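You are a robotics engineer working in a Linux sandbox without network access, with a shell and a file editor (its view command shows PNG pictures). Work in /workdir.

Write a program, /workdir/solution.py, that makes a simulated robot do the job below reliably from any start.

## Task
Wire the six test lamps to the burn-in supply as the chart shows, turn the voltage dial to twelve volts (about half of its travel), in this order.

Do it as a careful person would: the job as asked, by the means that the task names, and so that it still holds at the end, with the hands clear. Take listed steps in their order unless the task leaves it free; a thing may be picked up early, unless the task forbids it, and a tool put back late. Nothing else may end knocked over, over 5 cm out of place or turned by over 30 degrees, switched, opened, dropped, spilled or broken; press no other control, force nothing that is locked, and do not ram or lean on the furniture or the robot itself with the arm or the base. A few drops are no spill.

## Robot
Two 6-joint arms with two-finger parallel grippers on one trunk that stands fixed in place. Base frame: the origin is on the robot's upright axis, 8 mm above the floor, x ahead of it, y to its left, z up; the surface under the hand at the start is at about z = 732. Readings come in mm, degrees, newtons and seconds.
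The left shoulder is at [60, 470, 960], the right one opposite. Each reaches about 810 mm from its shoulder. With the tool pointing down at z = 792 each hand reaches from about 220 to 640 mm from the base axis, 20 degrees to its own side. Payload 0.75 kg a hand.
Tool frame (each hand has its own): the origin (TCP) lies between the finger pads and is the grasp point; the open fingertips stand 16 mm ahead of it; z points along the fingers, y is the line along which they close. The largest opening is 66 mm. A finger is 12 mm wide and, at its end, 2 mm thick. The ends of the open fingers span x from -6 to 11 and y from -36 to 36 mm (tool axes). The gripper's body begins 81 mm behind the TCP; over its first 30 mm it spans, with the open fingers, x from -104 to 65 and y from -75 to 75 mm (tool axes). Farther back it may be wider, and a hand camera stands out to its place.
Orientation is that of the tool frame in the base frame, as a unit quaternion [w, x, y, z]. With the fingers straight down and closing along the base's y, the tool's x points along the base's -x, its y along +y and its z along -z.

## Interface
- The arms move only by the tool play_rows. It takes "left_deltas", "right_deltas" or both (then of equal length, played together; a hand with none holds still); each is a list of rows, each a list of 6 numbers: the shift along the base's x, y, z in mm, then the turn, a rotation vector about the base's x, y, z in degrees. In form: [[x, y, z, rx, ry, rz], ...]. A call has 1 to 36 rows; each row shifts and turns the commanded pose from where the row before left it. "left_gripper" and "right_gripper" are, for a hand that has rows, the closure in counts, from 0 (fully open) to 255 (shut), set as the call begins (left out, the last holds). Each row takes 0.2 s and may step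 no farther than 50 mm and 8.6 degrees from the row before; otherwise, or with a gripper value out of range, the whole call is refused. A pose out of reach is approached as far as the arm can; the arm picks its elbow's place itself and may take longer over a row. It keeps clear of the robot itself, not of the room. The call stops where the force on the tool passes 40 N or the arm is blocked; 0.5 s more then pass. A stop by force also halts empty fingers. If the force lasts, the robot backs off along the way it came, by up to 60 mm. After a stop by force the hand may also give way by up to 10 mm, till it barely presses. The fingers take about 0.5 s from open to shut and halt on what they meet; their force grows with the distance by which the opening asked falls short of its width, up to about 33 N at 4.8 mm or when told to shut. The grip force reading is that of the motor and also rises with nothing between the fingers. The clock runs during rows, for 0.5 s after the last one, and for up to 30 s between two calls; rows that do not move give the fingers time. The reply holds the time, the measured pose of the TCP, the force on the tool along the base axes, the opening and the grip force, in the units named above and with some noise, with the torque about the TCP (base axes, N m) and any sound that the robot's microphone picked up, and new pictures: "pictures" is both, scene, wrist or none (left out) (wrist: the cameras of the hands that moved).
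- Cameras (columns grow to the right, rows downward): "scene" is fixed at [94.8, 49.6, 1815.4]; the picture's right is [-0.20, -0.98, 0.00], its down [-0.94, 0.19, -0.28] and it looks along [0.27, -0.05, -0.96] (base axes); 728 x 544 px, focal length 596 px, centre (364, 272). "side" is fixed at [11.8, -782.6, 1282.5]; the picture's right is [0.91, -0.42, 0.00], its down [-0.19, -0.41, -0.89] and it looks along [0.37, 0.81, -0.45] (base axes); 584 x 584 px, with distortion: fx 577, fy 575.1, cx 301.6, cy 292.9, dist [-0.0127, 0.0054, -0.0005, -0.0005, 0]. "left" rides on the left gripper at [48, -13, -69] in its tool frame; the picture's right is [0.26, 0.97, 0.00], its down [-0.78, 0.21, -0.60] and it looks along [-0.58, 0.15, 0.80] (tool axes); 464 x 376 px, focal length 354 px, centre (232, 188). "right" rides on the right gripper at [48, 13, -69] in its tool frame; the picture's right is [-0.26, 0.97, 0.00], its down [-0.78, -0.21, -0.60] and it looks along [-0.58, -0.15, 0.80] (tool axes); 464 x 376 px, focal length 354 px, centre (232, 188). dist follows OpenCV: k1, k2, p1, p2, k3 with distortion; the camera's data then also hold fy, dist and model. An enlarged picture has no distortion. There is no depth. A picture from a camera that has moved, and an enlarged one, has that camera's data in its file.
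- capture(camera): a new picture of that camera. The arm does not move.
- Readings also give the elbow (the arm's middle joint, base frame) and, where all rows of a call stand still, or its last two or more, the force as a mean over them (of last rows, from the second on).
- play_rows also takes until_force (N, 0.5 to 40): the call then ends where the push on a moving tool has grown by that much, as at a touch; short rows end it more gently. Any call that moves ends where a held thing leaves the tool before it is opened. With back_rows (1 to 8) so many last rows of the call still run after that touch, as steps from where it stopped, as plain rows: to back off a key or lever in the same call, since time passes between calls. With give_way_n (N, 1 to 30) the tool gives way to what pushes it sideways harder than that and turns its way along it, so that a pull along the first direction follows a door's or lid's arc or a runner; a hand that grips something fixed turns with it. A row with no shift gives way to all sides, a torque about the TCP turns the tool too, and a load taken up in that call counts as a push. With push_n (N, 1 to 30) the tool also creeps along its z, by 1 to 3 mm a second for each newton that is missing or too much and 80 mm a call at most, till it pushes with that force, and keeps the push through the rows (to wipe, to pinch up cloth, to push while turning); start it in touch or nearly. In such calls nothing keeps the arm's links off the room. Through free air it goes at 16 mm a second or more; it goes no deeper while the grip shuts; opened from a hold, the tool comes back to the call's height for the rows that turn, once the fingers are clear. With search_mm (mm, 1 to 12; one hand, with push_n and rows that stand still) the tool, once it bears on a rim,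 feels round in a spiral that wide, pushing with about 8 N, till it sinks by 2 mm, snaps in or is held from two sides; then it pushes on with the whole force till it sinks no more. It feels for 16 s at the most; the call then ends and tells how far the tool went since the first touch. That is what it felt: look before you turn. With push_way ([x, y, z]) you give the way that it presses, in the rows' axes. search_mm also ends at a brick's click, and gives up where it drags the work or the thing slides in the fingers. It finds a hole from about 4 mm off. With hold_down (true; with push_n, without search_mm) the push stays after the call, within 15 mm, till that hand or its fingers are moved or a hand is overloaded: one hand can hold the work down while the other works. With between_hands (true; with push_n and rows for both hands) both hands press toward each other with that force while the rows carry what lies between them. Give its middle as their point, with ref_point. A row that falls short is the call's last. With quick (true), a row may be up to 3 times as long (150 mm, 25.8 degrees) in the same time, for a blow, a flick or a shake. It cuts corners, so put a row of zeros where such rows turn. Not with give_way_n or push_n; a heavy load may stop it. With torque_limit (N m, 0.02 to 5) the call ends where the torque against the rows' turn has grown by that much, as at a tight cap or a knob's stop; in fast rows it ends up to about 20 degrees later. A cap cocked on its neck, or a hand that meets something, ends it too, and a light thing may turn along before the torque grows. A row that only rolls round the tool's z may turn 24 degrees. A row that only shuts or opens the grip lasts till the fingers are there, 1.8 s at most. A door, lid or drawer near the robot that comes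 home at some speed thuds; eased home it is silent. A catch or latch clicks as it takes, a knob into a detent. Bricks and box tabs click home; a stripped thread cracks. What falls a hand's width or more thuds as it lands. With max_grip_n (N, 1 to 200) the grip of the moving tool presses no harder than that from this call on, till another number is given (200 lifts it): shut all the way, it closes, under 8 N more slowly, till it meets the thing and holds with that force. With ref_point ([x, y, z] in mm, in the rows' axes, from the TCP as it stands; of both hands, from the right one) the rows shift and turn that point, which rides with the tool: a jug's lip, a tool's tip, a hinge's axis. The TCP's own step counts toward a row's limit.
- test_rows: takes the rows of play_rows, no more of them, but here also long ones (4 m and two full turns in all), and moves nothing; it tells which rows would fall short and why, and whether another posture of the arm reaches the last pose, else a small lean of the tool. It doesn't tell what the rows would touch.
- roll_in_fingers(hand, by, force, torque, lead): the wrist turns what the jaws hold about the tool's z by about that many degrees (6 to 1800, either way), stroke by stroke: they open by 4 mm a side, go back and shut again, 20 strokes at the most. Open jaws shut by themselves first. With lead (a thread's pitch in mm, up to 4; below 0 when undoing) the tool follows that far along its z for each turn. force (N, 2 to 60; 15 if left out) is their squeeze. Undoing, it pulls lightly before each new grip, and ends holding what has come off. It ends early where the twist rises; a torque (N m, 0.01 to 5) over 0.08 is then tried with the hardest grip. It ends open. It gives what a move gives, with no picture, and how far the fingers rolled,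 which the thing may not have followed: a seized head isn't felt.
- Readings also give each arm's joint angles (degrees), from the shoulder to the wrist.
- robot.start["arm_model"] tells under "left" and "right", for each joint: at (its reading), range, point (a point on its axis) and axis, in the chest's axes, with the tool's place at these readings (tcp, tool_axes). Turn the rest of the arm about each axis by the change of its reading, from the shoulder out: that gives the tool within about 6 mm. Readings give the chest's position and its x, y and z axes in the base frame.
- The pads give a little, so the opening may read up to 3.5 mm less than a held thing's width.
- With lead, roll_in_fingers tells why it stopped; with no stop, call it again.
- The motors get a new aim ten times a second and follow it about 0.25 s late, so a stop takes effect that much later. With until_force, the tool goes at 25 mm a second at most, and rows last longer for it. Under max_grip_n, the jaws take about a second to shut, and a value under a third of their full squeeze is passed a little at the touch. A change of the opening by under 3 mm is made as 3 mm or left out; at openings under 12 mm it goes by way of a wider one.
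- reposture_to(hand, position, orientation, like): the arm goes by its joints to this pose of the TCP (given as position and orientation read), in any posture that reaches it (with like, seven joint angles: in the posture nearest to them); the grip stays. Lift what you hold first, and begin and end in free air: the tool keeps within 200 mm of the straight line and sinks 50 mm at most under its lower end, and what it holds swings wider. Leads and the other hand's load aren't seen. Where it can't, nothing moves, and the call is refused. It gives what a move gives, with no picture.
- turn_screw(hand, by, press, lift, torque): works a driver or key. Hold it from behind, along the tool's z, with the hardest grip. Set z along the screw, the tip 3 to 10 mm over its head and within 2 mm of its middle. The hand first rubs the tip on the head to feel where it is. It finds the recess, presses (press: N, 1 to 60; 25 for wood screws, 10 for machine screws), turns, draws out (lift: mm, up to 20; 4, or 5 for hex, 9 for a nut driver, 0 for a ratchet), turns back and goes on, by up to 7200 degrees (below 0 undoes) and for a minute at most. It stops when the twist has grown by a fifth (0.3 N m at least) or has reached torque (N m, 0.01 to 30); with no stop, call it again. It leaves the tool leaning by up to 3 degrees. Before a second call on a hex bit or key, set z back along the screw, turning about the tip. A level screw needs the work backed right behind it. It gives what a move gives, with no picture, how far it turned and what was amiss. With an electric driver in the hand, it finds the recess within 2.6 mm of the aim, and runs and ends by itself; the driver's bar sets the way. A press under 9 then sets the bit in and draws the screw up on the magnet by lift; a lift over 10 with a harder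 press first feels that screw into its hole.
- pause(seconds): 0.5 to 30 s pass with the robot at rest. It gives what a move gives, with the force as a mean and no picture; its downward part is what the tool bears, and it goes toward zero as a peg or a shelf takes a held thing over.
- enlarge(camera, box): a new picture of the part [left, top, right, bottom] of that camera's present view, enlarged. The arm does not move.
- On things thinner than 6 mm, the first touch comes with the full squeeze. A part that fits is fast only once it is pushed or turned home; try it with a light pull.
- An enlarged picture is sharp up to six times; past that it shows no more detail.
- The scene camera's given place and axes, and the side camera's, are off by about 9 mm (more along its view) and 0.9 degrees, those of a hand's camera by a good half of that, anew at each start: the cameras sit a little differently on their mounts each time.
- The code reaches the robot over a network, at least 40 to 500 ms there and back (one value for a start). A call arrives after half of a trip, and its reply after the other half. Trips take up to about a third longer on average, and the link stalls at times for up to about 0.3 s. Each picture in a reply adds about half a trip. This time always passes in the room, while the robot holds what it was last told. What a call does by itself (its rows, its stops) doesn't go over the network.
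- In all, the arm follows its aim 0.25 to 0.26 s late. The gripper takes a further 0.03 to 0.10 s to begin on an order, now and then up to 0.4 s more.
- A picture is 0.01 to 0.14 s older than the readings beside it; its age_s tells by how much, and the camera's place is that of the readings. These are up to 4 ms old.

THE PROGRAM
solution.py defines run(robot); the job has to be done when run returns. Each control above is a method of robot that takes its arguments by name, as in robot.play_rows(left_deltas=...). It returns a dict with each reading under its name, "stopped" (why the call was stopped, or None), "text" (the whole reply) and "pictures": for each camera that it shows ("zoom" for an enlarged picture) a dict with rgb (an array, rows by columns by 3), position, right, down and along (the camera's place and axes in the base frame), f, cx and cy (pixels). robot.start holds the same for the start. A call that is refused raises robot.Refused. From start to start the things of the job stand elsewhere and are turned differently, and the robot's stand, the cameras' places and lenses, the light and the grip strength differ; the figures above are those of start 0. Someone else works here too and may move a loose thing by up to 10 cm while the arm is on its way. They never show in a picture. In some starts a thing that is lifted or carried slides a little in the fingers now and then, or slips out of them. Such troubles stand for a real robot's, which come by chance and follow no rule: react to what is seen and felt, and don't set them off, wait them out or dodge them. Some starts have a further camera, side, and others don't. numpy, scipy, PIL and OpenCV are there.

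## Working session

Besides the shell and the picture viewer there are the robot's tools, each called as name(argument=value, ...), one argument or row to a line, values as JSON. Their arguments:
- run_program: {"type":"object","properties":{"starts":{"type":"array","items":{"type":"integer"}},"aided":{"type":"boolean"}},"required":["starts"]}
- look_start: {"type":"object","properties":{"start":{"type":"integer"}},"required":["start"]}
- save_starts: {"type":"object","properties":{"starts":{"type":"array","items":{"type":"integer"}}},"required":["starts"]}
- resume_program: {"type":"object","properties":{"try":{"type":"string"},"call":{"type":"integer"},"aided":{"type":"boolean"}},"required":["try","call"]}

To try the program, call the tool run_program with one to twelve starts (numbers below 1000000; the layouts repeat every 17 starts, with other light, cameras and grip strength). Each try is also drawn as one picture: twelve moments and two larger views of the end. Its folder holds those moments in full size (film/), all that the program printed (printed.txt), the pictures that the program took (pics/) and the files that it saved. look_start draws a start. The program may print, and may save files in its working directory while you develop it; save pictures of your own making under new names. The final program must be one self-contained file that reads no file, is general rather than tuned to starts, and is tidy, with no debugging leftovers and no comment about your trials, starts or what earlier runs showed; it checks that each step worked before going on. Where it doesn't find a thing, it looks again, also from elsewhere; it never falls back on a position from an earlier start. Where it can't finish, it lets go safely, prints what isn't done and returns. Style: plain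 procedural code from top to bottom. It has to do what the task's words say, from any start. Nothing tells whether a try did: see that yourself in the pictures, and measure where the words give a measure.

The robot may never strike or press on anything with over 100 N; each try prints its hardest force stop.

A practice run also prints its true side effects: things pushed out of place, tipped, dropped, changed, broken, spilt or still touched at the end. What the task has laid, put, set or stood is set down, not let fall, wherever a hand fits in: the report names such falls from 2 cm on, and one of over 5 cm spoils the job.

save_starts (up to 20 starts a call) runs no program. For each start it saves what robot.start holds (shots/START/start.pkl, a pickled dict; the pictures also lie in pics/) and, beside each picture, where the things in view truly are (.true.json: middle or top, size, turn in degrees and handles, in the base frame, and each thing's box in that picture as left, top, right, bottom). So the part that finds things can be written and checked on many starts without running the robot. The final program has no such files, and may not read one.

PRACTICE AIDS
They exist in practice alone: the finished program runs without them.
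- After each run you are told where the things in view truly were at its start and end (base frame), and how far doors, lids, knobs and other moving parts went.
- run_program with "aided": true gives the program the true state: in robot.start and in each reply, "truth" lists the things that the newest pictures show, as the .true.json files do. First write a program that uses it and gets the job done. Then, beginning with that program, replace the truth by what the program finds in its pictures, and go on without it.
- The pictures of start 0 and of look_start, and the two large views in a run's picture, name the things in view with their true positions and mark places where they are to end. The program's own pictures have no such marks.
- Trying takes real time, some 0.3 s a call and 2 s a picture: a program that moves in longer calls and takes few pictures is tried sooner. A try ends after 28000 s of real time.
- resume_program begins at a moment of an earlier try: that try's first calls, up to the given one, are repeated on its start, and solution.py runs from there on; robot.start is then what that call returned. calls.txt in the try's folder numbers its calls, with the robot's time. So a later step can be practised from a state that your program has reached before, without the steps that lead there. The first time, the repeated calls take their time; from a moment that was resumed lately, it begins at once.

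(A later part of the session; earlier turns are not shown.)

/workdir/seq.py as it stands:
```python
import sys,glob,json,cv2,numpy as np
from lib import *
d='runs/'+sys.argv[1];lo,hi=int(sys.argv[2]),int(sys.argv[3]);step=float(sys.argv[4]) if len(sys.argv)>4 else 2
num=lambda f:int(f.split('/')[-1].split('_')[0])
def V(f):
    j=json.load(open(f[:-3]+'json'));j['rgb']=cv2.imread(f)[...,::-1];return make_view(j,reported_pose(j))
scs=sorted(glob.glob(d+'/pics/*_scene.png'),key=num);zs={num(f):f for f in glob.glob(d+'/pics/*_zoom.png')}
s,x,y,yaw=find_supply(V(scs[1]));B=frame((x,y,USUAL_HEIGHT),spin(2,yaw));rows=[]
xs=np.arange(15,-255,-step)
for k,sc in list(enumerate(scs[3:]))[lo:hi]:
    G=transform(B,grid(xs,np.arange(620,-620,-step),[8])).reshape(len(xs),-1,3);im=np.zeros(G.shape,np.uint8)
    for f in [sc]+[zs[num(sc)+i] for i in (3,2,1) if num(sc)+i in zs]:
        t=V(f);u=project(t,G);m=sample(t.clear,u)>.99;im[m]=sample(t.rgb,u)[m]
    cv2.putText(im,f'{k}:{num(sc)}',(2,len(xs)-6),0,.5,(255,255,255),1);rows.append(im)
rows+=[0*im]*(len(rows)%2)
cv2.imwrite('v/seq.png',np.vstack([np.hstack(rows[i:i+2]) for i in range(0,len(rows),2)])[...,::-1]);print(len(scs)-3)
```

```bash
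cd /workdir && cat src/g_skill.py
```

```text
# ---------------------------------------------------------------- looking over the bench

PLAN_X, PLAN_Y, PLAN_Z = np.arange(BENCH_FRONT, 0), np.arange(-BENCH_SIDE, BENCH_SIDE), 4.
TILE_PITCH = 410.
# Where the left hand looks for missing plugs: x, y, z, yaw and tilt.
LOOKOUTS = ((-120, 380, 260, 75, -25), (-100, 240, 280, 80, -20), (-210, 300, 190, 0, -10),
            (-210, 140, 190, -20, -10), (-120, 240, 290, -105, -5))


def hide_plugs(view, names):
    """Marks what the plugs in these sockets cover."""
    for name in names:
        hide(view, transform(socket_pose(name, -10), grid([-26, 14], [-9, 9], [-9, 9])))
    return view


def loose_end(colour, plug, match, eye):
    """A plug as seen from some place. `inset` is how far from it its cable is taken instead."""
    return SimpleNamespace(colour=colour, plug=plug, match=match, eye=eye, inset=0)


def assign(job, end, name):
    """Gives a loose end its socket, and the side (1 left, -1 right) toward which it leads out."""
    end.socket, end.side = name, 1 if name == max(job.chart[end.colour], key=SOCKET_Y.get) else -1
    return end


def plug_in_socket(view, colour, name):
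    """The pose and match of a plug in this socket, judged by its rear, as the box may cover its front."""
    rear = reposed(view, view.pose)
    rear.clear = view.clear.copy()
    hide(rear, grid([-4, 60], [SOCKET_Y[name] - 30, SOCKET_Y[name] + 30], [SOCKET_Z - 7, BOX_TOP]))
    plug, match = fit_plug([plug_look(rear, colour)], socket_pose(name, -10), [5, 1.5, 0, 0, 0, 0], rounds=4)
    return plug, match[0]


def check_sockets(job, tiles):
    """Strikes off the wired sockets whose plug is not home; gives the plugs that sit loose in their sockets."""
    loose = []
    for colour in COLOURS:
        for name in job.chart[colour]:
            view, home = tiles[round(SOCKET_Y[name] / TILE_PITCH)], socket_pose(name, -10)
            plug, match = plug_in_socket(view, colour, name)
            if match > .42 or name in job.wired:
                job.entered.add(name)
            if shown_share(view, home) > .99 and (match < .28 or plug[0, 3] < home[0, 3] - 5.5):
                if name in job.wired: note('UNSEATED', name, match, plug[0, 3])  #DEV
                job.wired.pop(name, None)
            if match > .42 and name not in job.wired:
                note('LOOSE IN', name, match, plug[0, 3])  #DEV
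                loose.append(loose_end(colour, plug, match + .3, place(view.pose)))
    return loose


def likely_ends(job, colour, found):
    """Picks a lead's loose plugs from those found.

    A find is trusted less by the dark gap along the bench's edge, and where a close look has shown no plug.
    """
    for end in found:
        end.trust = end.match - .2 * ramp(end.plug[0, 3] - BENCH_FRONT - 15 * (colour == "black"), 5, -5)
        end.trust -= .12 * sum(norm(place(end.plug) - point) < 25 for point in job.phantoms[colour])
    names = [name for name in sorted(job.chart[colour], key=SOCKET_Y.get) if name not in job.wired]
    ends = []
    for end in sorted(found, key=lambda end: -end.trust):
        apart = all(40 < norm(place(end.plug) - place(other.plug)) < LEAD_LENGTH + 35 for other in ends)
        if end.trust > .58 and apart and len(ends) < len(names):
            ends.append(end)
            if end.trust < .72: note('weak', colour, end.trust, pp(end.plug)[:4])  #DEV
    if len(ends) == 1 < len(names) and (job.cover[colour] > .5).sum(0) @ (ends[0].plug[1, 3] - PLAN_Y) > 0:
        names = names[1:]
    return [assign(job, end, name) for end, name in zip(sorted(ends, key=lambda end: end.plug[1, 3]), names)]


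def trace(job, colour, start, finish=None):
    """The course of a lead from one place to another, or as far as it can be followed."""
    own = job.cover[colour][::2, ::2]
    costs = 26 - 25 * np.maximum(own, .7 * np.max(list(job.cover.values()), 0)[::2, ::2])
    costs[:, [0, -1]] = 1e6
    width, costs = costs.shape[1], costs.ravel()
    steps = {1: 1, width - 1: 1.41, width: 1, width + 1: 1.41}
    graph = diags([length * (costs[step:] + costs[:-step]) for step, length in steps.items()], list(steps))
    cells = grid(PLAN_X[::2], PLAN_Y[::2], [PLAN_Z])
    first = norm(cells - start, axis=1).argmin()
    effort, before = dijkstra(graph.tocsr(), directed=False, indices=first, return_predecessors=True)
    followed = effort * (effort < 3 * LEAD_LENGTH) * (own.ravel() > .8)
    way = [followed.argmax() if finish is None else norm(cells - finish, axis=1).argmin()]
    while way[-1] != first:
        way.append(before[way[-1]])
    return cells[way[::-1]]


def note_crossings(job, end):
    """Notes how much each other lead weighs on this plug's lead, and which ones lie close by the plug.

    A lead on top shows where this one is interrupted. It counts the more the nearer it is to the plug.
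    """
    end.course = trace(job, end.colour, place(end.plug), tail_of(job, end))
    course = np.vstack([end.course, (end.course[1:] + end.course[:-1]) / 2])
    hidden = ramp(covered(job, course, [end.colour]), .6, .2)
    within = norm(course - place(end.plug), axis=1) < np.c_[[90, 140, 200, np.inf]]
    end.burdens = {colour: ramp(within @ (hidden * ramp(covered(job, course, [colour]), .5, .9)), 1.8, 3).sum()
                   for colour in COLOURS if colour != end.colour}
    around = transform(end.plug, grid(range(-45, 13, 2), range(-14, 15, 2), [0]))
    end.neighbours = {colour for colour, burden in end.burdens.items()
                      if covered(job, around, [colour]).mean() > .04 or burden > 2.5 and end.socket in HOLDERS}


def without_fringes(plans):
    """Plans of the leads by colour, rid of the fringes where a warm colour and the mat blend into another colour."""
    cores = {colour: cv2.morphologyEx(plan, cv2.MORPH_OPEN, np.ones((3, 3))) for colour, plan in plans.items()}
    fringes = cv2.dilate(cores["red"] + cores["yellow"] + cores["white"], np.ones((5, 5)))
    return {colour: ramp(np.maximum(cores[colour], plan - fringes), .15, .6) for colour, plan in plans.items()}


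def read_bench(job, views, in_sockets):
    """Notes where the loose plugs lie and what the leads cover; gives the sockets whose plug was not found."""
    points = grid(PLAN_X, PLAN_Y, [PLAN_Z]).reshape(len(PLAN_X), -1, 3)
    pixels = [project(hide_plugs(view, job.wired), points) for view in views]
    first_clear = np.argmax([sample(view.clear, at) > .99 for view, at in zip(views, pixels)], 0)
    job.ends = []
    for colour in COLOURS:
        images = [likeness(view, colour) * (on_mat(view) if colour in ("black", "white") else 1) for view in views]
        job.cover[colour] = np.choose(first_clear, [sample(image * view.clear, at)
                                                    for view, image, at in zip(views, images, pixels)])
        found = [loose_end(colour, plug, match, place(view.pose))
                 for view, image in zip(views, images) for match, plug in spot_plugs(view, image)]
        job.ends += likely_ends(job, colour, found + [end for end in in_sockets if end.colour == colour])
    job.cover = without_fringes(job.cover)
    return set(SOCKET_Y) - set(job.wired) - {end.socket for end in job.ends}


def guess_hidden(job, missing):
    """Takes a plug that does not show to lie where its cable is last seen, going from the lead's other end."""
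    for colour in COLOURS:
        names = missing & set(job.chart[colour])
        if len(names) == 1:
            end = assign(job, loose_end(colour, None, 0, place(job.scene_pose)), names.pop())
            course = trace(job, colour, tail_of(job, end))[::-1]
            if len(course) > 30:
                end.plug = shifted(pose_along(course, 7), (PLUG_HALF[2] - PLAN_Z) * Z)
                job.ends.append(end)
                note('traced', colour, end.socket, len(course), pp(end.plug)[:4])  #DEV


def survey(job):
    """Looks over the bench with the scene camera, and with the hand cameras while plugs are missing or in doubt."""
    whole = scene_view(job)
    save_job(job)  #DEV
    views = [enlarge(job, "scene", whole, grid([-275, 10], [y - 235, y + 235], [0]))
             for y in (0, TILE_PITCH, -TILE_PITCH)]
    in_sockets = check_sockets(job, views)
    missing = read_bench(job, views, in_sockets)
    for lookout in LOOKOUTS:
        if missing or any(end.trust < .66 for end in job.ends):
            views += hand_views(job, *lookout)
            missing = read_bench(job, views, in_sockets)
    if len(views) > 3:
        park(job, job.arms)
    guess_hidden(job, missing)
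    for end in job.ends:
        note_crossings(job, end)
    note('survey', ''.join(job.wired), 'missing', len(missing), len(views), job.sounds.replace('snap', '')); keep('tiles', views=views, wired=job.wired); mosaic(views, job)  #DEV


# ---------------------------------------------------------------- handling plugs

def refine_calibration(job, arm, views, pivot):
    """Learns from the rig in these views of a hand camera, and corrects their pose."""
    fit = track_rig([hide_plugs(view, job.wired) for view in views], pivot)
    note('  rig', arm.name, fit.agreeing, fit.found, fit.pivot - pivot, np.sqrt(np.diag(fit.covariance))[:3])  #DEV
    if is_sound(fit):
        arm.sightings.append(sighting(fit, arm.joints, (.4, .002)))
        calibrate(job)
        for view in views:
            view.pose = tool_pose(job, arm) @ camera_mount(arm)


def holds_plug(arm):
    return 10.5 < arm.width < 13.2


def retreat(job, arm):
    """Lets go and lifts the hand away."""
    nudge(job, arm, -arm.lead)
    set_opening(job, arm, max(PICK_OPENING, arm.width + 6))
    pose = tool_pose(job, arm) @ frame(-25 * Z)
    move(job, arm, pose, raised(pose), step=20)


def let_go(job, arm):
    """Lowers whatever the hand holds up to the bench, and leaves it there."""
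    if 1.5 < arm.width < 17 and tool_pose(job, arm)[2, 3] > 22:
        pose = raised(tool_pose(job, arm))
        move(job, arm, pose, shifted(pose, (9 - pose[2, 3]) * Z), step=12)
    retreat(job, arm)


def upright(plug):
    """The plug's pose without its roll, which the fingers will undo, without a slight pitch, and not in the bench."""
    pitch, sunk = np.arcsin(-plug[2, 0]), max(PLUG_HALF[2] - plug[2, 3], 0)
    return frame(place(plug) + .8 * sunk * Z, spin(2, heading(plug)) @ spin(1, pitch * (abs(pitch) > .09)))


def look_from_side(job, arm, end):
    """Looks at a loose plug from the side and corrects its pose; gives the look, or None if it is not there."""
    yaw = np.degrees(heading(end.plug))
    bearing = min((-40, 0, 40), key=lambda way: abs(np.cos(np.radians(way - yaw))) + abs(way + 5 * arm.side) / 300)
    lookout = plan_look(job, arm, place(end.plug), bearing, 50, 165)
    if lookout is None or move(job, arm, raised(shifted(lookout, 50 * Z)), lookout, opening=66):
        return None
    view = hand_view(job, arm)
    refine_calibration(job, arm, [view], place(end.plug))
    look = plug_look(view, end.colour)
    sight = end.eye - place(end.plug)
    fits = []
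    for rise in (0, 6, 16, 27, 38):
        guess = shifted(end.plug, sight * rise / sight[2])
        plug, match = fit_plug([look], guess, [3, 1.5, 4, .2, .25, .1] if rise else [5, 5, 0, 0, 0, .12])
        strayed = norm(np.cross(place(plug) - place(guess), unit(sight)))
        fits.append((match[0] - .015 * max(strayed - 3, 0) - .07 * (rise > 0), plug))
    score, plug = max(fits, key=lambda fit: fit[0])
    note('  side', np.array([fit[0] for fit in fits]) * 100, pp(inv(end.plug) @ plug)); draw('side', view, plug, end.plug)  #DEV
    keep('side', view=view, end=end)  #DEV
    if score < .3:
        job.phantoms[end.colour].append(place(end.plug))
        return None
    end.plug = upright(plug)
    return look


def grasp_pose(plan):
    return plan.end.plug @ frame(rotation=spin(0, np.radians(plan.roll))) @ plan.grip


def hover(job, plan):
    """Brings the open fingers over what they are to take; tells whether they got there."""
    above = grasp_pose(plan) @ frame(-HOVER * Z)
    return not move(job, plan.arm, raised(tool_pose(job, plan.arm)), raised(above), above, opening=PICK_OPENING + 6)


def look_from_above(job, plan, look):
    """Hovers over the plug and corrects its pose from there and from the side look; tells whether both show it."""
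    arm, end = plan.arm, plan.end
    if not hover(job, plan):
        return False
    looks = [look, plug_look(hand_view(job, arm), end.colour)]
    keep('pick', looks=[v for v, _ in looks], plug=end.plug, colour=end.colour)  #DEV
    sight, fits = unit(place(end.plug) - place(look[0].pose)), []
    for farther in (0, 8, -8, 16, -16):
        fits.append(fit_plug(looks, shifted(end.plug, farther * sight), [3, 3, 3, .15, .12, .1]))
        if fits[-1][1].min() > .55:
            break
    plug, match = max(fits, key=lambda fit: fit[1].sum() + .1 * (fit is fits[0]))
    back_to_front = fit_plug(looks, plug @ frame(rotation=spin(2, np.pi)), [3, 1, 1, .05, .05, .05], rounds=5)
    if back_to_front[1].sum() > match.sum() + .03:
        note('  FLIPPED', match, back_to_front[1])  #DEV
        plug, match = back_to_front
    note('  both', match * 100, pp(inv(end.plug) @ plug), plug[2, 3], len(fits)); draw('pre', looks[1][0], plug, end.plug)  #DEV
    end.plug = upright(plug)
    return match.min() > .25


def has_moved(first, second, distance):
    return np.abs(difference(first, second) * [1, 1, 1, 30, 30, 30]).max() > distance


def approach(job, plan):
    """Brings a hand over the plug, planning anew if it lies otherwise than expected; gives the plan, or None."""
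    end, planned = plan.end, plan.end.plug
    if end.inset:
        return plan if hover(job, plan) else None
    look = look_from_side(job, plan.arm, end)
    for _ in range(3 if look else 0):
        if has_moved(planned, end.plug, 4):
            watcher, planned = plan.arm, end.plug
            plan = plan_for(job, end) if plan.spot is None else plan_laying(job, end, plan.spot[None], np.zeros(1))
            note('  replan', plan.cost, plan.arm.name, 'tilt', tilt_of(plan.grip), place(plan.grip), 'roll', plan.roll, None if plan.spot is None else pp(plan.spot)[:4])  #DEV
            if not np.isfinite(plan.cost):
                break
            if plan.arm is not watcher:
                park(job, [watcher])
        expected = end.plug
        if not look_from_above(job, plan, look):
            break
        if not has_moved(expected, end.plug, 9):
            return plan
    return None


def pick(job, plan):
    """Grips the plug under the hand and lifts it; gives its pose in the tool's frame, or None."""
    arm, plug, target = plan.arm, plan.end.plug, grasp_pose(plan)
    lowest = transform(target, grid([-5.1, 5.1], [-PICK_OPENING / 2 - 1, PICK_OPENING / 2 + 1], [0]))[:, 2].min()
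    target = shifted(target, max(0, min(plug[2, 3] - PLUG_HALF[2], 1) - lowest) * Z)
    if move(job, arm, target @ frame(-17 * Z), opening=PICK_OPENING) or move(job, arm, target @ frame(-6 * Z), step=6):
        return None
    move(job, arm, target)
    settle(job, arm, target, tolerance=1.3, tries=1)
    settle(job, arm, target, tolerance=3, tries=2)
    note('  at', difference(target, tool_pose(job, arm)) * D6, arm.width)  #DEV
    if set_opening(job, arm, 0):
        move(job, arm, shifted(tool_pose(job, arm), 1.5 * Z))
        set_opening(job, arm, 0)
    tool = tool_pose(job, arm)
    held = inv(tool) @ plug
    pin = transform(plug, [PIN_END * X])[0]
    overhung = plug[2, 3] > 35 or any(abs(SOCKET_Y[name] - plug[1, 3]) < 35 for name in job.wired)
    way = [shifted(tool, 3 * Z - (pin[0] + 48) * X)] if overhung and pin[0] > -45 else [tool]
    backing = 45 if plan.end.neighbours and plug[0, 0] > -.3 else 14 * ramp(plug[0, 0], .2, .6)
    way.append(shifted(way[0], 22 * Z - backing * plug[:3, 0] * [1, 1, 0]))
    note('  width', arm.width)  #DEV
    least = 10.5 if plan.spot is None else 1.5
    if not least < arm.width < 17 or move(job, arm, *way, raised(way[1]), step=20) or arm.width < least:
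        return None
    if arm.width > 13.2:
        note('  stray', arm.width)  #DEV
        move(job, arm, way[1], shifted(way[0], 4 * Z), step=12)
        return None
    pitch, roll = np.arctan2(-held[2, 0], held[0, 0]), np.pi * (held[1, 1] < 0)
    return frame(place(held) * [1, 0, 1], spin(1, pitch) @ spin(0, roll))


# The way of a hoisted plug: how far before its spot, how high, and what share of its turn upward it has made.
HOIST_ARC = ((400, 200, .7), (580, 555, 1), (560, 515, 1), (430, 475, .85), (305, 400, .6), (185, 295, .35),
             (95, 195, .15))


def hoist(job, arm, held, spot):
    """Lifts the held lead clear of the others, lets it hang still, and trails it down the lane to this spot.

    The pin is turned upward early, so that a lead which lies across this one slides off it.
    """
    pitches, swings, shorts = grid(range(50, 91, 10), range(-140, 141, 20), range(0, 121, 30)).T[..., None]
    behind, heights, shares = np.transpose(HOIST_ARC)
    behind[0] = min(behind[0], 120 - (inv(spot) @ tool_pose(job, arm))[0, 3])
    axes = spin(2, np.radians(swings * shares)) @ spin(1, -np.radians(pitches * shares))
    poses = spot @ frame((shorts * shares ** 8 - behind)[..., None] * X + heights[:, None] * Z, axes) @ inv(held)
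    poses[:, :3, 0, 3] = poses[:, :3, 0, 3].clip(-165, -50)
    jumps = np.abs(np.diff(joints_for(job, arm, poses) - arm.joints, axis=1, prepend=0)).max(2)
    costs = (strain(job, arm, poses) + jumps ** 2 + .02 * (np.abs(swings) + shorts + 2 * (90 - pitches))).sum(1)
    up, down = np.split(poses[costs.argmin()], [2])
    if np.isfinite(costs.min()) and not move(job, arm, *up, step=22):
        job.robot.pause(seconds=2.5)
        move(job, arm, *down, step=22)
    note('  hoist', pitches[costs.argmin()], swings[costs.argmin()], shorts[costs.argmin()], costs.min(), arm.width, place(spot @ frame(-LEAD_LENGTH * X)))  #DEV


def lay_down(job, arm, held, spot):
    """Sets the held plug on the bench and lets go."""
    target = spot @ inv(held)
    if not move(job, arm, raised(tool_pose(job, arm)), raised(target), shifted(target, 20 * Z), step=25):
        move(job, arm, shifted(target, Z), step=6)
    let_go(job, arm)


def put_back(job, arm, end, held):
    """Lays a plug that could not be wired on a free spot, to be taken afresh."""
    spots, costs = free_spots(job, end)
    costs += strain(job, arm, spots @ inv(held)) + .1 * np.abs(spots[:, 1, 3] - tool_pose(job, arm)[1, 3])
    if arm.width > 1.5 and np.isfinite(costs.min()):
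        lay_down(job, arm, held, spots[costs.argmin()])
    else:
        let_go(job, arm)


def measure_held(job, arm, helper, colour, name, held):
    """The held plug's pose in the tool's frame as the socket sees it, or None.

    The hand's own camera tells how far to the side of the socket the fingers are; the helper's
    camera tells the plug's height, depth and pitch.
    """
    socket = np.array([0, SOCKET_Y[name], SOCKET_Z])
    tool, held = tool_pose(job, arm), frame(place(held) * [1, 0, 1], held[:3, :3])
    own = hide_plugs(hand_view(job, arm), job.wired)
    hide(own, transform(tool @ held, grid([-24, 16], [-7, 7], [-7, 7.5])))
    own_fit = fit_camera([own], rig_edges(place(own.pose)), socket, (1.5, .006), (4, 3, 2, 1.5, 1))
    sight = unit(socket - place(own.pose))
    miss = own_fit.pivot - socket
    seen_tool = shifted(tool, (miss[1] - miss[0] * sight[1] / sight[0]) * Y)

    wide = hand_view(job, helper)
    close = hide_fingers(helper, enlarge(job, helper.name, wide, socket + grid([-78, 6], [-12, 12], [-18, 20])))
    for view in (wide, close):
        hide_plugs(view, [nearer for nearer in job.wired if helper.side * (SOCKET_Y[nearer] - socket[1]) > 0])
        for side in (-1, 1):
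            hide(view, transform(seen_tool, finger_points(side, arm.width) * [1.15, 1, 1] + Z))
    plug_view = reposed(close, None)
    plug_view.clear = close.clear.copy()
    for view in (wide, close):
        hide_plugs(view, job.wired)
        hide(view, transform(tool, grid([-45, 63], [-78, 78], [-70, -160])))
        hide(view, transform(tool @ held, grid([-24, 25], [-7, 7], [-7, 7])))
    fit = fit_camera([wide, close], rig_edges(place(wide.pose)), socket, (3, .012), (5, 3, 2, 1.5, 1))
    plug_view.pose = fit.pose
    look, fits = (plug_view, tone(close, colour)), []
    for slide, pitch in grid([0, 9, -9, 18], [0, -.3, .3]):
        fits.append(fit_plug([look], seen_tool @ held @ frame(slide * X, spin(1, pitch)), [3, 0, 2.5, 0, .12, 0]))
        if fits[-1][1][0] > .72:
            break
    plug, match = max(fits, key=lambda fit: fit[1][0] + .15 * (fit is fits[0]))
    keep('held', own=own, wide=wide, close=plug_view, tool=tool, seen=seen_tool, held=held, colour=colour, name=name, plug=plug)  #DEV
    note('  own', own_fit.agreeing, own_fit.found, miss, 'obs', fit.agreeing, fit.found, fit.pivot - socket, 'plug', match * 100, pp(inv(tool @ held) @ plug))  #DEV
    draw('obs', plug_view, plug, tool @ held); draw('own', reposed(own, own_fit.pose), plug)  #DEV
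    return inv(tool) @ plug if is_sound(fit) and match[0] > .2 else None


def stir(slopes, radius, ways):
    """Changes of the aim that take the pin once round a circle, and leave the joints bearing their old ways."""
    angles = np.arange(9) * np.pi / 4
    circle = np.zeros((11, 6))
    circle[1:-1, 1], circle[1:-1, 2] = radius * np.sin(angles), radius * np.cos(angles)
    steps = joint_steps(slopes, np.diff(circle, axis=0), shoulder=False)
    leads = np.vstack([ways, np.where(np.abs(steps) > 1e-6, np.sign(steps), ways), ways]) * DEAD_BAND
    return np.vstack([steps, STILL]) + np.diff(leads, axis=0)


# The pushes (N) and radii (mm) with which a pin that does not enter is stirred, one after the other.
STIRS = ((7, .7), (9, 1.2), (10, 2.), (10, 3.), (15, 1.), (21, 1.))
# The same for a pin that sticks in the bore.
BORE_STIRS = ((27, .8), (40, 1.2))


def push_home(job, arm, pin, mouth):
    """Brings the pin to the socket's mouth and pushes it in straight; tells whether it snapped home.

    The arm gives under load, so each joint's aim is led by its share of the push, and what the pin
    strays sideways is taken back. The push stays light till the pin has found the bore.
    """
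    for gap in (19, 13, 8, 4, 1):
        if move(job, arm, shifted(mouth, -gap * X) @ inv(pin)):
            return False
    slopes = jacobian(job, arm, pin)
    forward = joint_steps(slopes, np.eye(6)[0])
    stirs, aim, snaps = list(STIRS), mouth, job.sounds.count("snap")
    advance, push, limit, stopped = 2.5, 0., 6., None
    for _ in range(30):
        now = tool_pose(job, arm) @ pin
        note('    pin', difference(mouth, now) * D6, arm.force.round(), float(push), job.reply.get('heard') or '')  #DEV
        if job.sounds.count("snap") > snaps or not holds_plug(arm) or now[0, 3] > 15:
            break
        if now[0, 3] > BORE_DEPTH and aim is mouth:
            aim, limit, stirs = frame((place(now) + place(mouth)) / 2, mouth[:3, :3]), 25., list(BORE_STIRS)
        radius = 0
        if advance < .6 and push > limit - 1:
            if not stirs:
                break
            limit, radius = stirs.pop(0)
            radius = min(radius, 1.2) if now[0, 3] > 2.7 else radius
            note('    stir', radius)  #DEV
        more = min(7 if stopped else 1.8 * (2.5 - advance), limit - push)
        step = np.linalg.solve(slopes, np.r_[advance, .7 * difference(now, aim)[1:]]) + GIVE * slopes[0] * more
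        if stopped:
            stopped = nudge(job, arm, step + np.sign(forward) * DEAD_BAND + 1.5 * forward + GIVE * slopes[0] * push)
        elif radius:
            stopped = nudge(job, arm, step, *stir(slopes, radius, np.sign(forward)), STILL)
        else:
            stopped = nudge(job, arm, step / 2, step / 2, STILL)
        advance = np.clip((tool_pose(job, arm) @ pin)[0, 3] - now[0, 3], -1, 2.5)
        push += more
    return job.sounds.count("snap") > snaps


def draw_back(job, arm, pin, mouth):
    """Pulls the pin straight back from a socket that it has not gone home in."""
    nudge(job, arm, -arm.lead / 2, -arm.lead / 2)
    slopes = jacobian(job, arm, pin)
    forward = joint_steps(slopes, np.eye(6)[0])
    step = -np.sign(forward) * DEAD_BAND - 4 * forward
    for _ in range(6):
        if (tool_pose(job, arm) @ pin)[0, 3] > 1:
            nudge(job, arm, step)
            step = -2 * forward - 7 * GIVE * slopes[0] + step * (not arm.lead.any())
    arm.lead = arm.lead.clip(-DEAD_BAND, DEAD_BAND)
    move(job, arm, shifted(mouth, -STANDOFF * X) @ inv(pin), step=12)


def way_to(job, arm, waiting):
    """Poses that take a held plug before its socket. From far out it turns first, so the slack falls to the front."""
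    y = tool_pose(job, arm)[1, 3]
    turned = frame((-85, .95 * y, 85), spin(2, .25 * np.sign(y)) @ waiting[:3, :3])
    far_out = abs(y) > abs(waiting[1, 3]) + 60 and np.isfinite(strain(job, arm, turned[None])[0])
    return [turned] * bool(far_out) + [raised(waiting), waiting]


def insert(job, arm, end, held):
    """Takes the held plug to its socket and seats it, with the other hand's camera watching."""
    name = end.socket
    helper = next(other for other in job.arms if other is not arm)
    for attempt in range(4):
        _, roll = insertion_costs(job, arm, name, inv(held))
        waiting = shifted(socket_pose(name, STANDOFF, roll) @ inv(held), 3.5 * arm.side * Y)
        hand = transform(np.array([waiting, shifted(waiting, 36 * X)]), hand_points(PICK_OPENING)).reshape(-1, 3)
        lookout = plan_look(job, helper, place(socket_pose(name, 0)), 62 * arm.side, 24, 180, hand)
        note('  insert', _, roll, np.degrees(joints_for(job, arm, waiting)[2]), None if lookout is None else place(lookout))  #DEV
        way = [waiting] if attempt else way_to(job, arm, waiting)
        if lookout is None or move(job, arm, *way, step=25) or not holds_plug(arm):
            break
        if move(job, helper, lookout, opening=66):
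            break
        measured = measure_held(job, arm, helper, end.colour, name, held)
        if measured is None:
            break
        held, pin = measured, measured @ frame(PIN_END * X)
        seated = socket_pose(name, -10, roll) @ inv(held)
        if clearance(job, seated, 13) < 1 or comfort(joints_for(job, arm, seated)) < -5:
            note('  no room', clearance(job, seated, 13), comfort(joints_for(job, arm, seated)))  #DEV
            break
        mouth = socket_pose(name, 0, roll) @ frame(PIN_END * X)
        if push_home(job, arm, pin, mouth):
            retreat(job, arm)
            job.wired[name] = end.colour
            return True
        draw_back(job, arm, pin, mouth)
    note('  gave up', arm.width)  #DEV
    park(job, [helper])
    put_back(job, arm, end, held)
    return False


def move_plug(job, plan):
    """Wires a loose plug or lays it in a better place; tells whether that took the job a step further."""
    end, drawing = plan.end, plan.drawing
    note('PLAN', end.colour, end.socket, plan.arm.name, pp(end.plug)[:4], 'tilt', tilt_of(plan.grip), place(plan.grip), 'roll', plan.roll, None if plan.spot is None else pp(plan.spot)[:4], *['draw'] * drawing, *['cable'] * (end.inset > 0), *['rev'] * int(plan.grip[1, 1] < 0))  #DEV
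    plan = approach(job, plan)
    held = plan and pick(job, plan)
    if held is None:
        note('FAILED', 'pick' if plan else 'look')  #DEV
        if plan:
            let_go(job, plan.arm)
        job.misses[end.colour] += 1
        return False
    job.misses[end.colour] = 0
    if plan.spot is None:
        return insert(job, plan.arm, end, held)
    if drawing:
        hoist(job, plan.arm, held, upright(plan.spot))
    lay_down(job, plan.arm, held, plan.spot)
    job.draws[end.colour] += drawing
    return drawing


def wire_lamps(job):
    """Surveys the bench and moves one plug at a time, till all are in their sockets."""
    while sum(job.setbacks.values()) < 30:
        survey(job)
        if len(job.wired) == len(SOCKET_Y):
            return True
        plan = plan_next(job)
        if plan is None:
            job.setbacks["no plan"] += 4
        elif not move_plug(job, plan):
            job.setbacks[plan.end.socket] += 1
    return False
```

View /workdir/runs/039_start152/film.png

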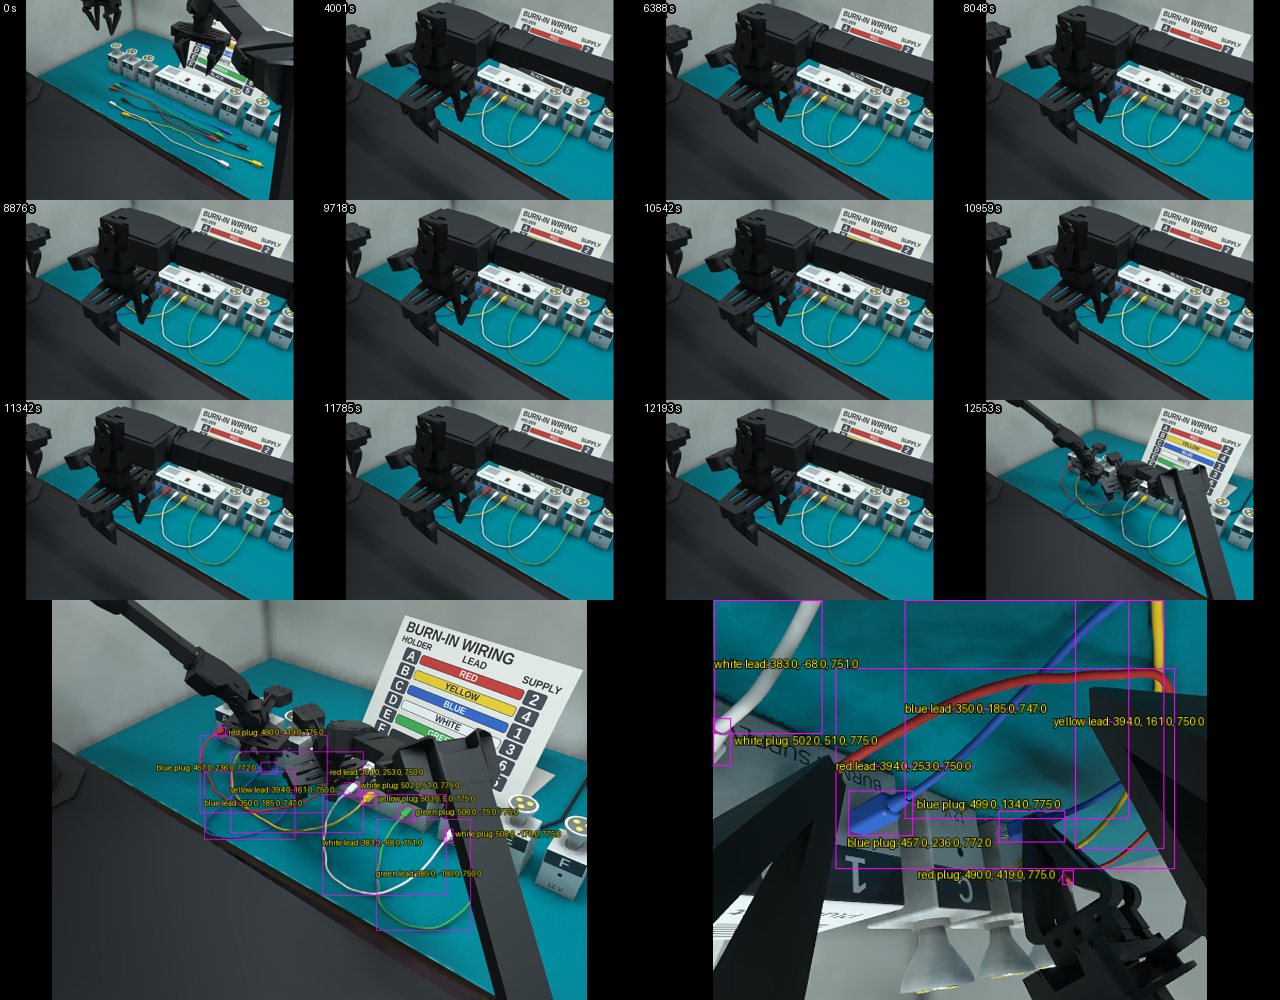

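```bash
cd /workdir && python seq.py 039_start152 0 16; sed -n '/^def plan_next/,$p' src/f_plan.py; sed -n 1,75p src/f_plan.py
```

```text
131
def plan_next(job):
    """The next thing to do with a loose plug, or None. A lead that might fall off the bench goes early."""
    ranked = []
    for end in job.ends:
        delay = hindrance(job, end) + 6 * job.setbacks[end.socket] ** 2 - 250 * peril(job, end)
        ranked.append((delay + 200 * (end.match == 0) + 400 * stage(job, end), end))
    plans = []
    for delay, end in sorted(ranked, key=lambda entry: entry[0]):
        if plans and cheapest(plans).cost < delay:
            break
        plan = plan_for(job, end)
        plan.cost += 55 * (job.misses[end.colour] % 4)
        if plan.cost > 110 and end.plug[2, 3] < SOCKET_Z - 5:
            plan = cheapest([plan] + plan_tugs(job, end))
        plan.info = f"{end.colour}{end.socket}{'' if plan.spot is None else '*' + plan.end.socket}:{plan.cost:.0f}/{delay:.0f}"  #DEV
        plan.cost = .5 * plan.cost + delay
        plans.append(plan)
    note('ranks', *[plan.info for plan in plans])  #DEV
    return cheapest(plans) if plans and np.isfinite(cheapest(plans).cost) else None


def plan_look(job, arm, target, bearing, elevation, distance, avoid=None):
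    """A pose from which the arm's camera sees a point between its open fingers, about as asked, or None."""
    yaws, tilts, aims, distances = grid(bearing + np.arange(-45, 46, 10), range(0, 51, 10), [-12, 8, 28],
                                        distance * np.array([1, 1.2, 1.45, 1.75, 2.1, 2.5])).T
    axes, eye = attitude(yaws, tilts), place(camera_mount(arm))
    sights = (axes @ unit(-aims[:, None] * X - eye)[..., None])[..., 0]
    poses = frame(target - distances[:, None] * sights - axes @ eye, axes)
    costs = (((np.degrees(np.arctan2(sights[:, 1], sights[:, 0])) - bearing) / 7) ** 2
             + ((np.degrees(np.arcsin(-sights[:, 2])) - elevation) / 4) ** 2 + 8 * distances / distance)
    to_stand = (transform(bench_pose(job), [target])[0, 0] - STAND[0]) / np.maximum(sights[:, 0], .01)
    over_stand = job.bench[2] + target[2] - to_stand * sights[:, 2] > STAND[2] + 10
    usable = np.flatnonzero(over_stand & (poses[:, 2, 3] > 63) & (comfort(joints_for(job, arm, poses)) > 0))
    usable = usable[np.argsort(costs[usable])[:400]]
    costs = costs[usable] + strain(job, arm, poses[usable], 66)
    for pose in poses[usable[np.argsort(costs)[:np.isfinite(costs).sum()]]]:
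        if avoid is None or norm(transform(pose, hand_points(66))[:, None] - avoid, axis=2).min() > 55:
            return pose
    return None


# ---------------------------------------------------------------- planning

PICK_OPENING = 23.
# How far the hand stops over a plug, and a pin before its socket, to be looked at.
HOVER, STANDOFF = 34., 26.
# The upper front corner of the plate that bears the arms, with a margin, in the base frame.
STAND = np.array([190., 600., 840.])
# Within this distance from the bench's middle, a hand can turn any way without meeting the wall.
FREE_SIDE = 515.


def finger_points(side, opening):
    return np.array([(x, side * (opening / 2 + y), -up) for up in (0, 9, 18, 27, 37, 50, 66)
                     for x in np.linspace(-5.1 - .39 * up, 5.1 + .33 * up, 2 + min(up // 12, 2))
                     for y in (.1 * up, 1.5 + .42 * up)])


def hand_points(opening):
    """Points on the hand's surface: fingers, rail, housing, bracket, camera and wrist."""
    return np.vstack([finger_points(-1, opening), finger_points(1, opening),
                      grid([-28, -3, 22], np.linspace(-76, 76, 7), [-89, -113]),
                      grid([-42, 15], [-30, 0, 30], [-113, -152]), grid([-117, -90, -63], [-24, 0, 24], [-111, -155]),
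                      grid([27, 63], [-35, 0, 35], [-86, -109]), grid([-30, 30], [-35, 35], [-216])])


def box_distance(points, low, high):
    beyond = np.maximum(low - points, points - high)
    return norm(np.maximum(beyond, 0), axis=-1) + np.minimum(beyond.max(-1), 0)


def off_nearest(points, names):
    """The points, with their y taken from the nearest of these sockets."""
    lines = np.array([SOCKET_Y[name] for name in names])
    return points - lines[np.abs(points[..., 1:2] - lines).argmin(-1)][..., None] * Y


def clearance(job, poses, opening=PICK_OPENING):
    """For each pose of the tool, the room between the hand and the rig, the wired plugs, the stand or the wall."""
    local = hand_points(opening)
    points = transform(poses, local)
    at_holder = off_nearest(points, HOLDERS)
    lamp_radius = np.interp(points[..., 2], [103, 135], [15, 26])
    gaps = [box_distance(points, [0, -140, -50], [100, 140, BOX_TOP]),
            box_distance(at_holder, [0, -33, -50], [66, 33, BOX_TOP]),
            np.maximum(np.hypot(points[..., 0] - 33, at_holder[..., 1]) - lamp_radius, points[..., 2] - 141) - 2,
            box_distance(transform(bench_pose(job), points), -STAND, STAND),
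            np.where(local[:, 2] < -60, points[..., 2] - 10, 100), WALL - np.abs(points[..., 1])]
    if job.wired:
        gaps.append(box_distance(off_nearest(points, job.wired), [-45, -7, 38], [0, 7, 52]))
    return np.min(gaps, 0).min(-1)


def elbow_room(job, arm, joints):
    """The room between the back of the elbow and the wall on the left."""
    elbows = arm.shoulder + spin(2, joints[:, 0]) @ spin(1, joints[:, 1]) @ [-95, 0, arm.links[0]]
    return WALL - transform(inv(bench_pose(job)), elbows)[:, 1] - 10


def strain(job, arm, poses, opening=PICK_OPENING):
    """A cost for each pose of the tool: nought if it is easy, infinite if it is out of reach or collides."""
    joints = joints_for(job, arm, poses)
    ease = comfort(joints)
    room = np.zeros(ease.shape)
    room[ease > 0] = np.minimum(clearance(job, poses[ease > 0], opening), elbow_room(job, arm, joints[ease > 0]))
    return np.where(room > 2, 10 * ramp(ease, 18, 0) ** 2 + 8 * ramp(room, 9, 2), np.inf)


def handling_costs(job, arm, poses):
    """The costs of lifting or setting down a plug with the tool in these poses.

    A wrist that is wound past half a turn would twist the lead as it unwinds.
    """
    joints = joints_for(job, arm, poses)
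```

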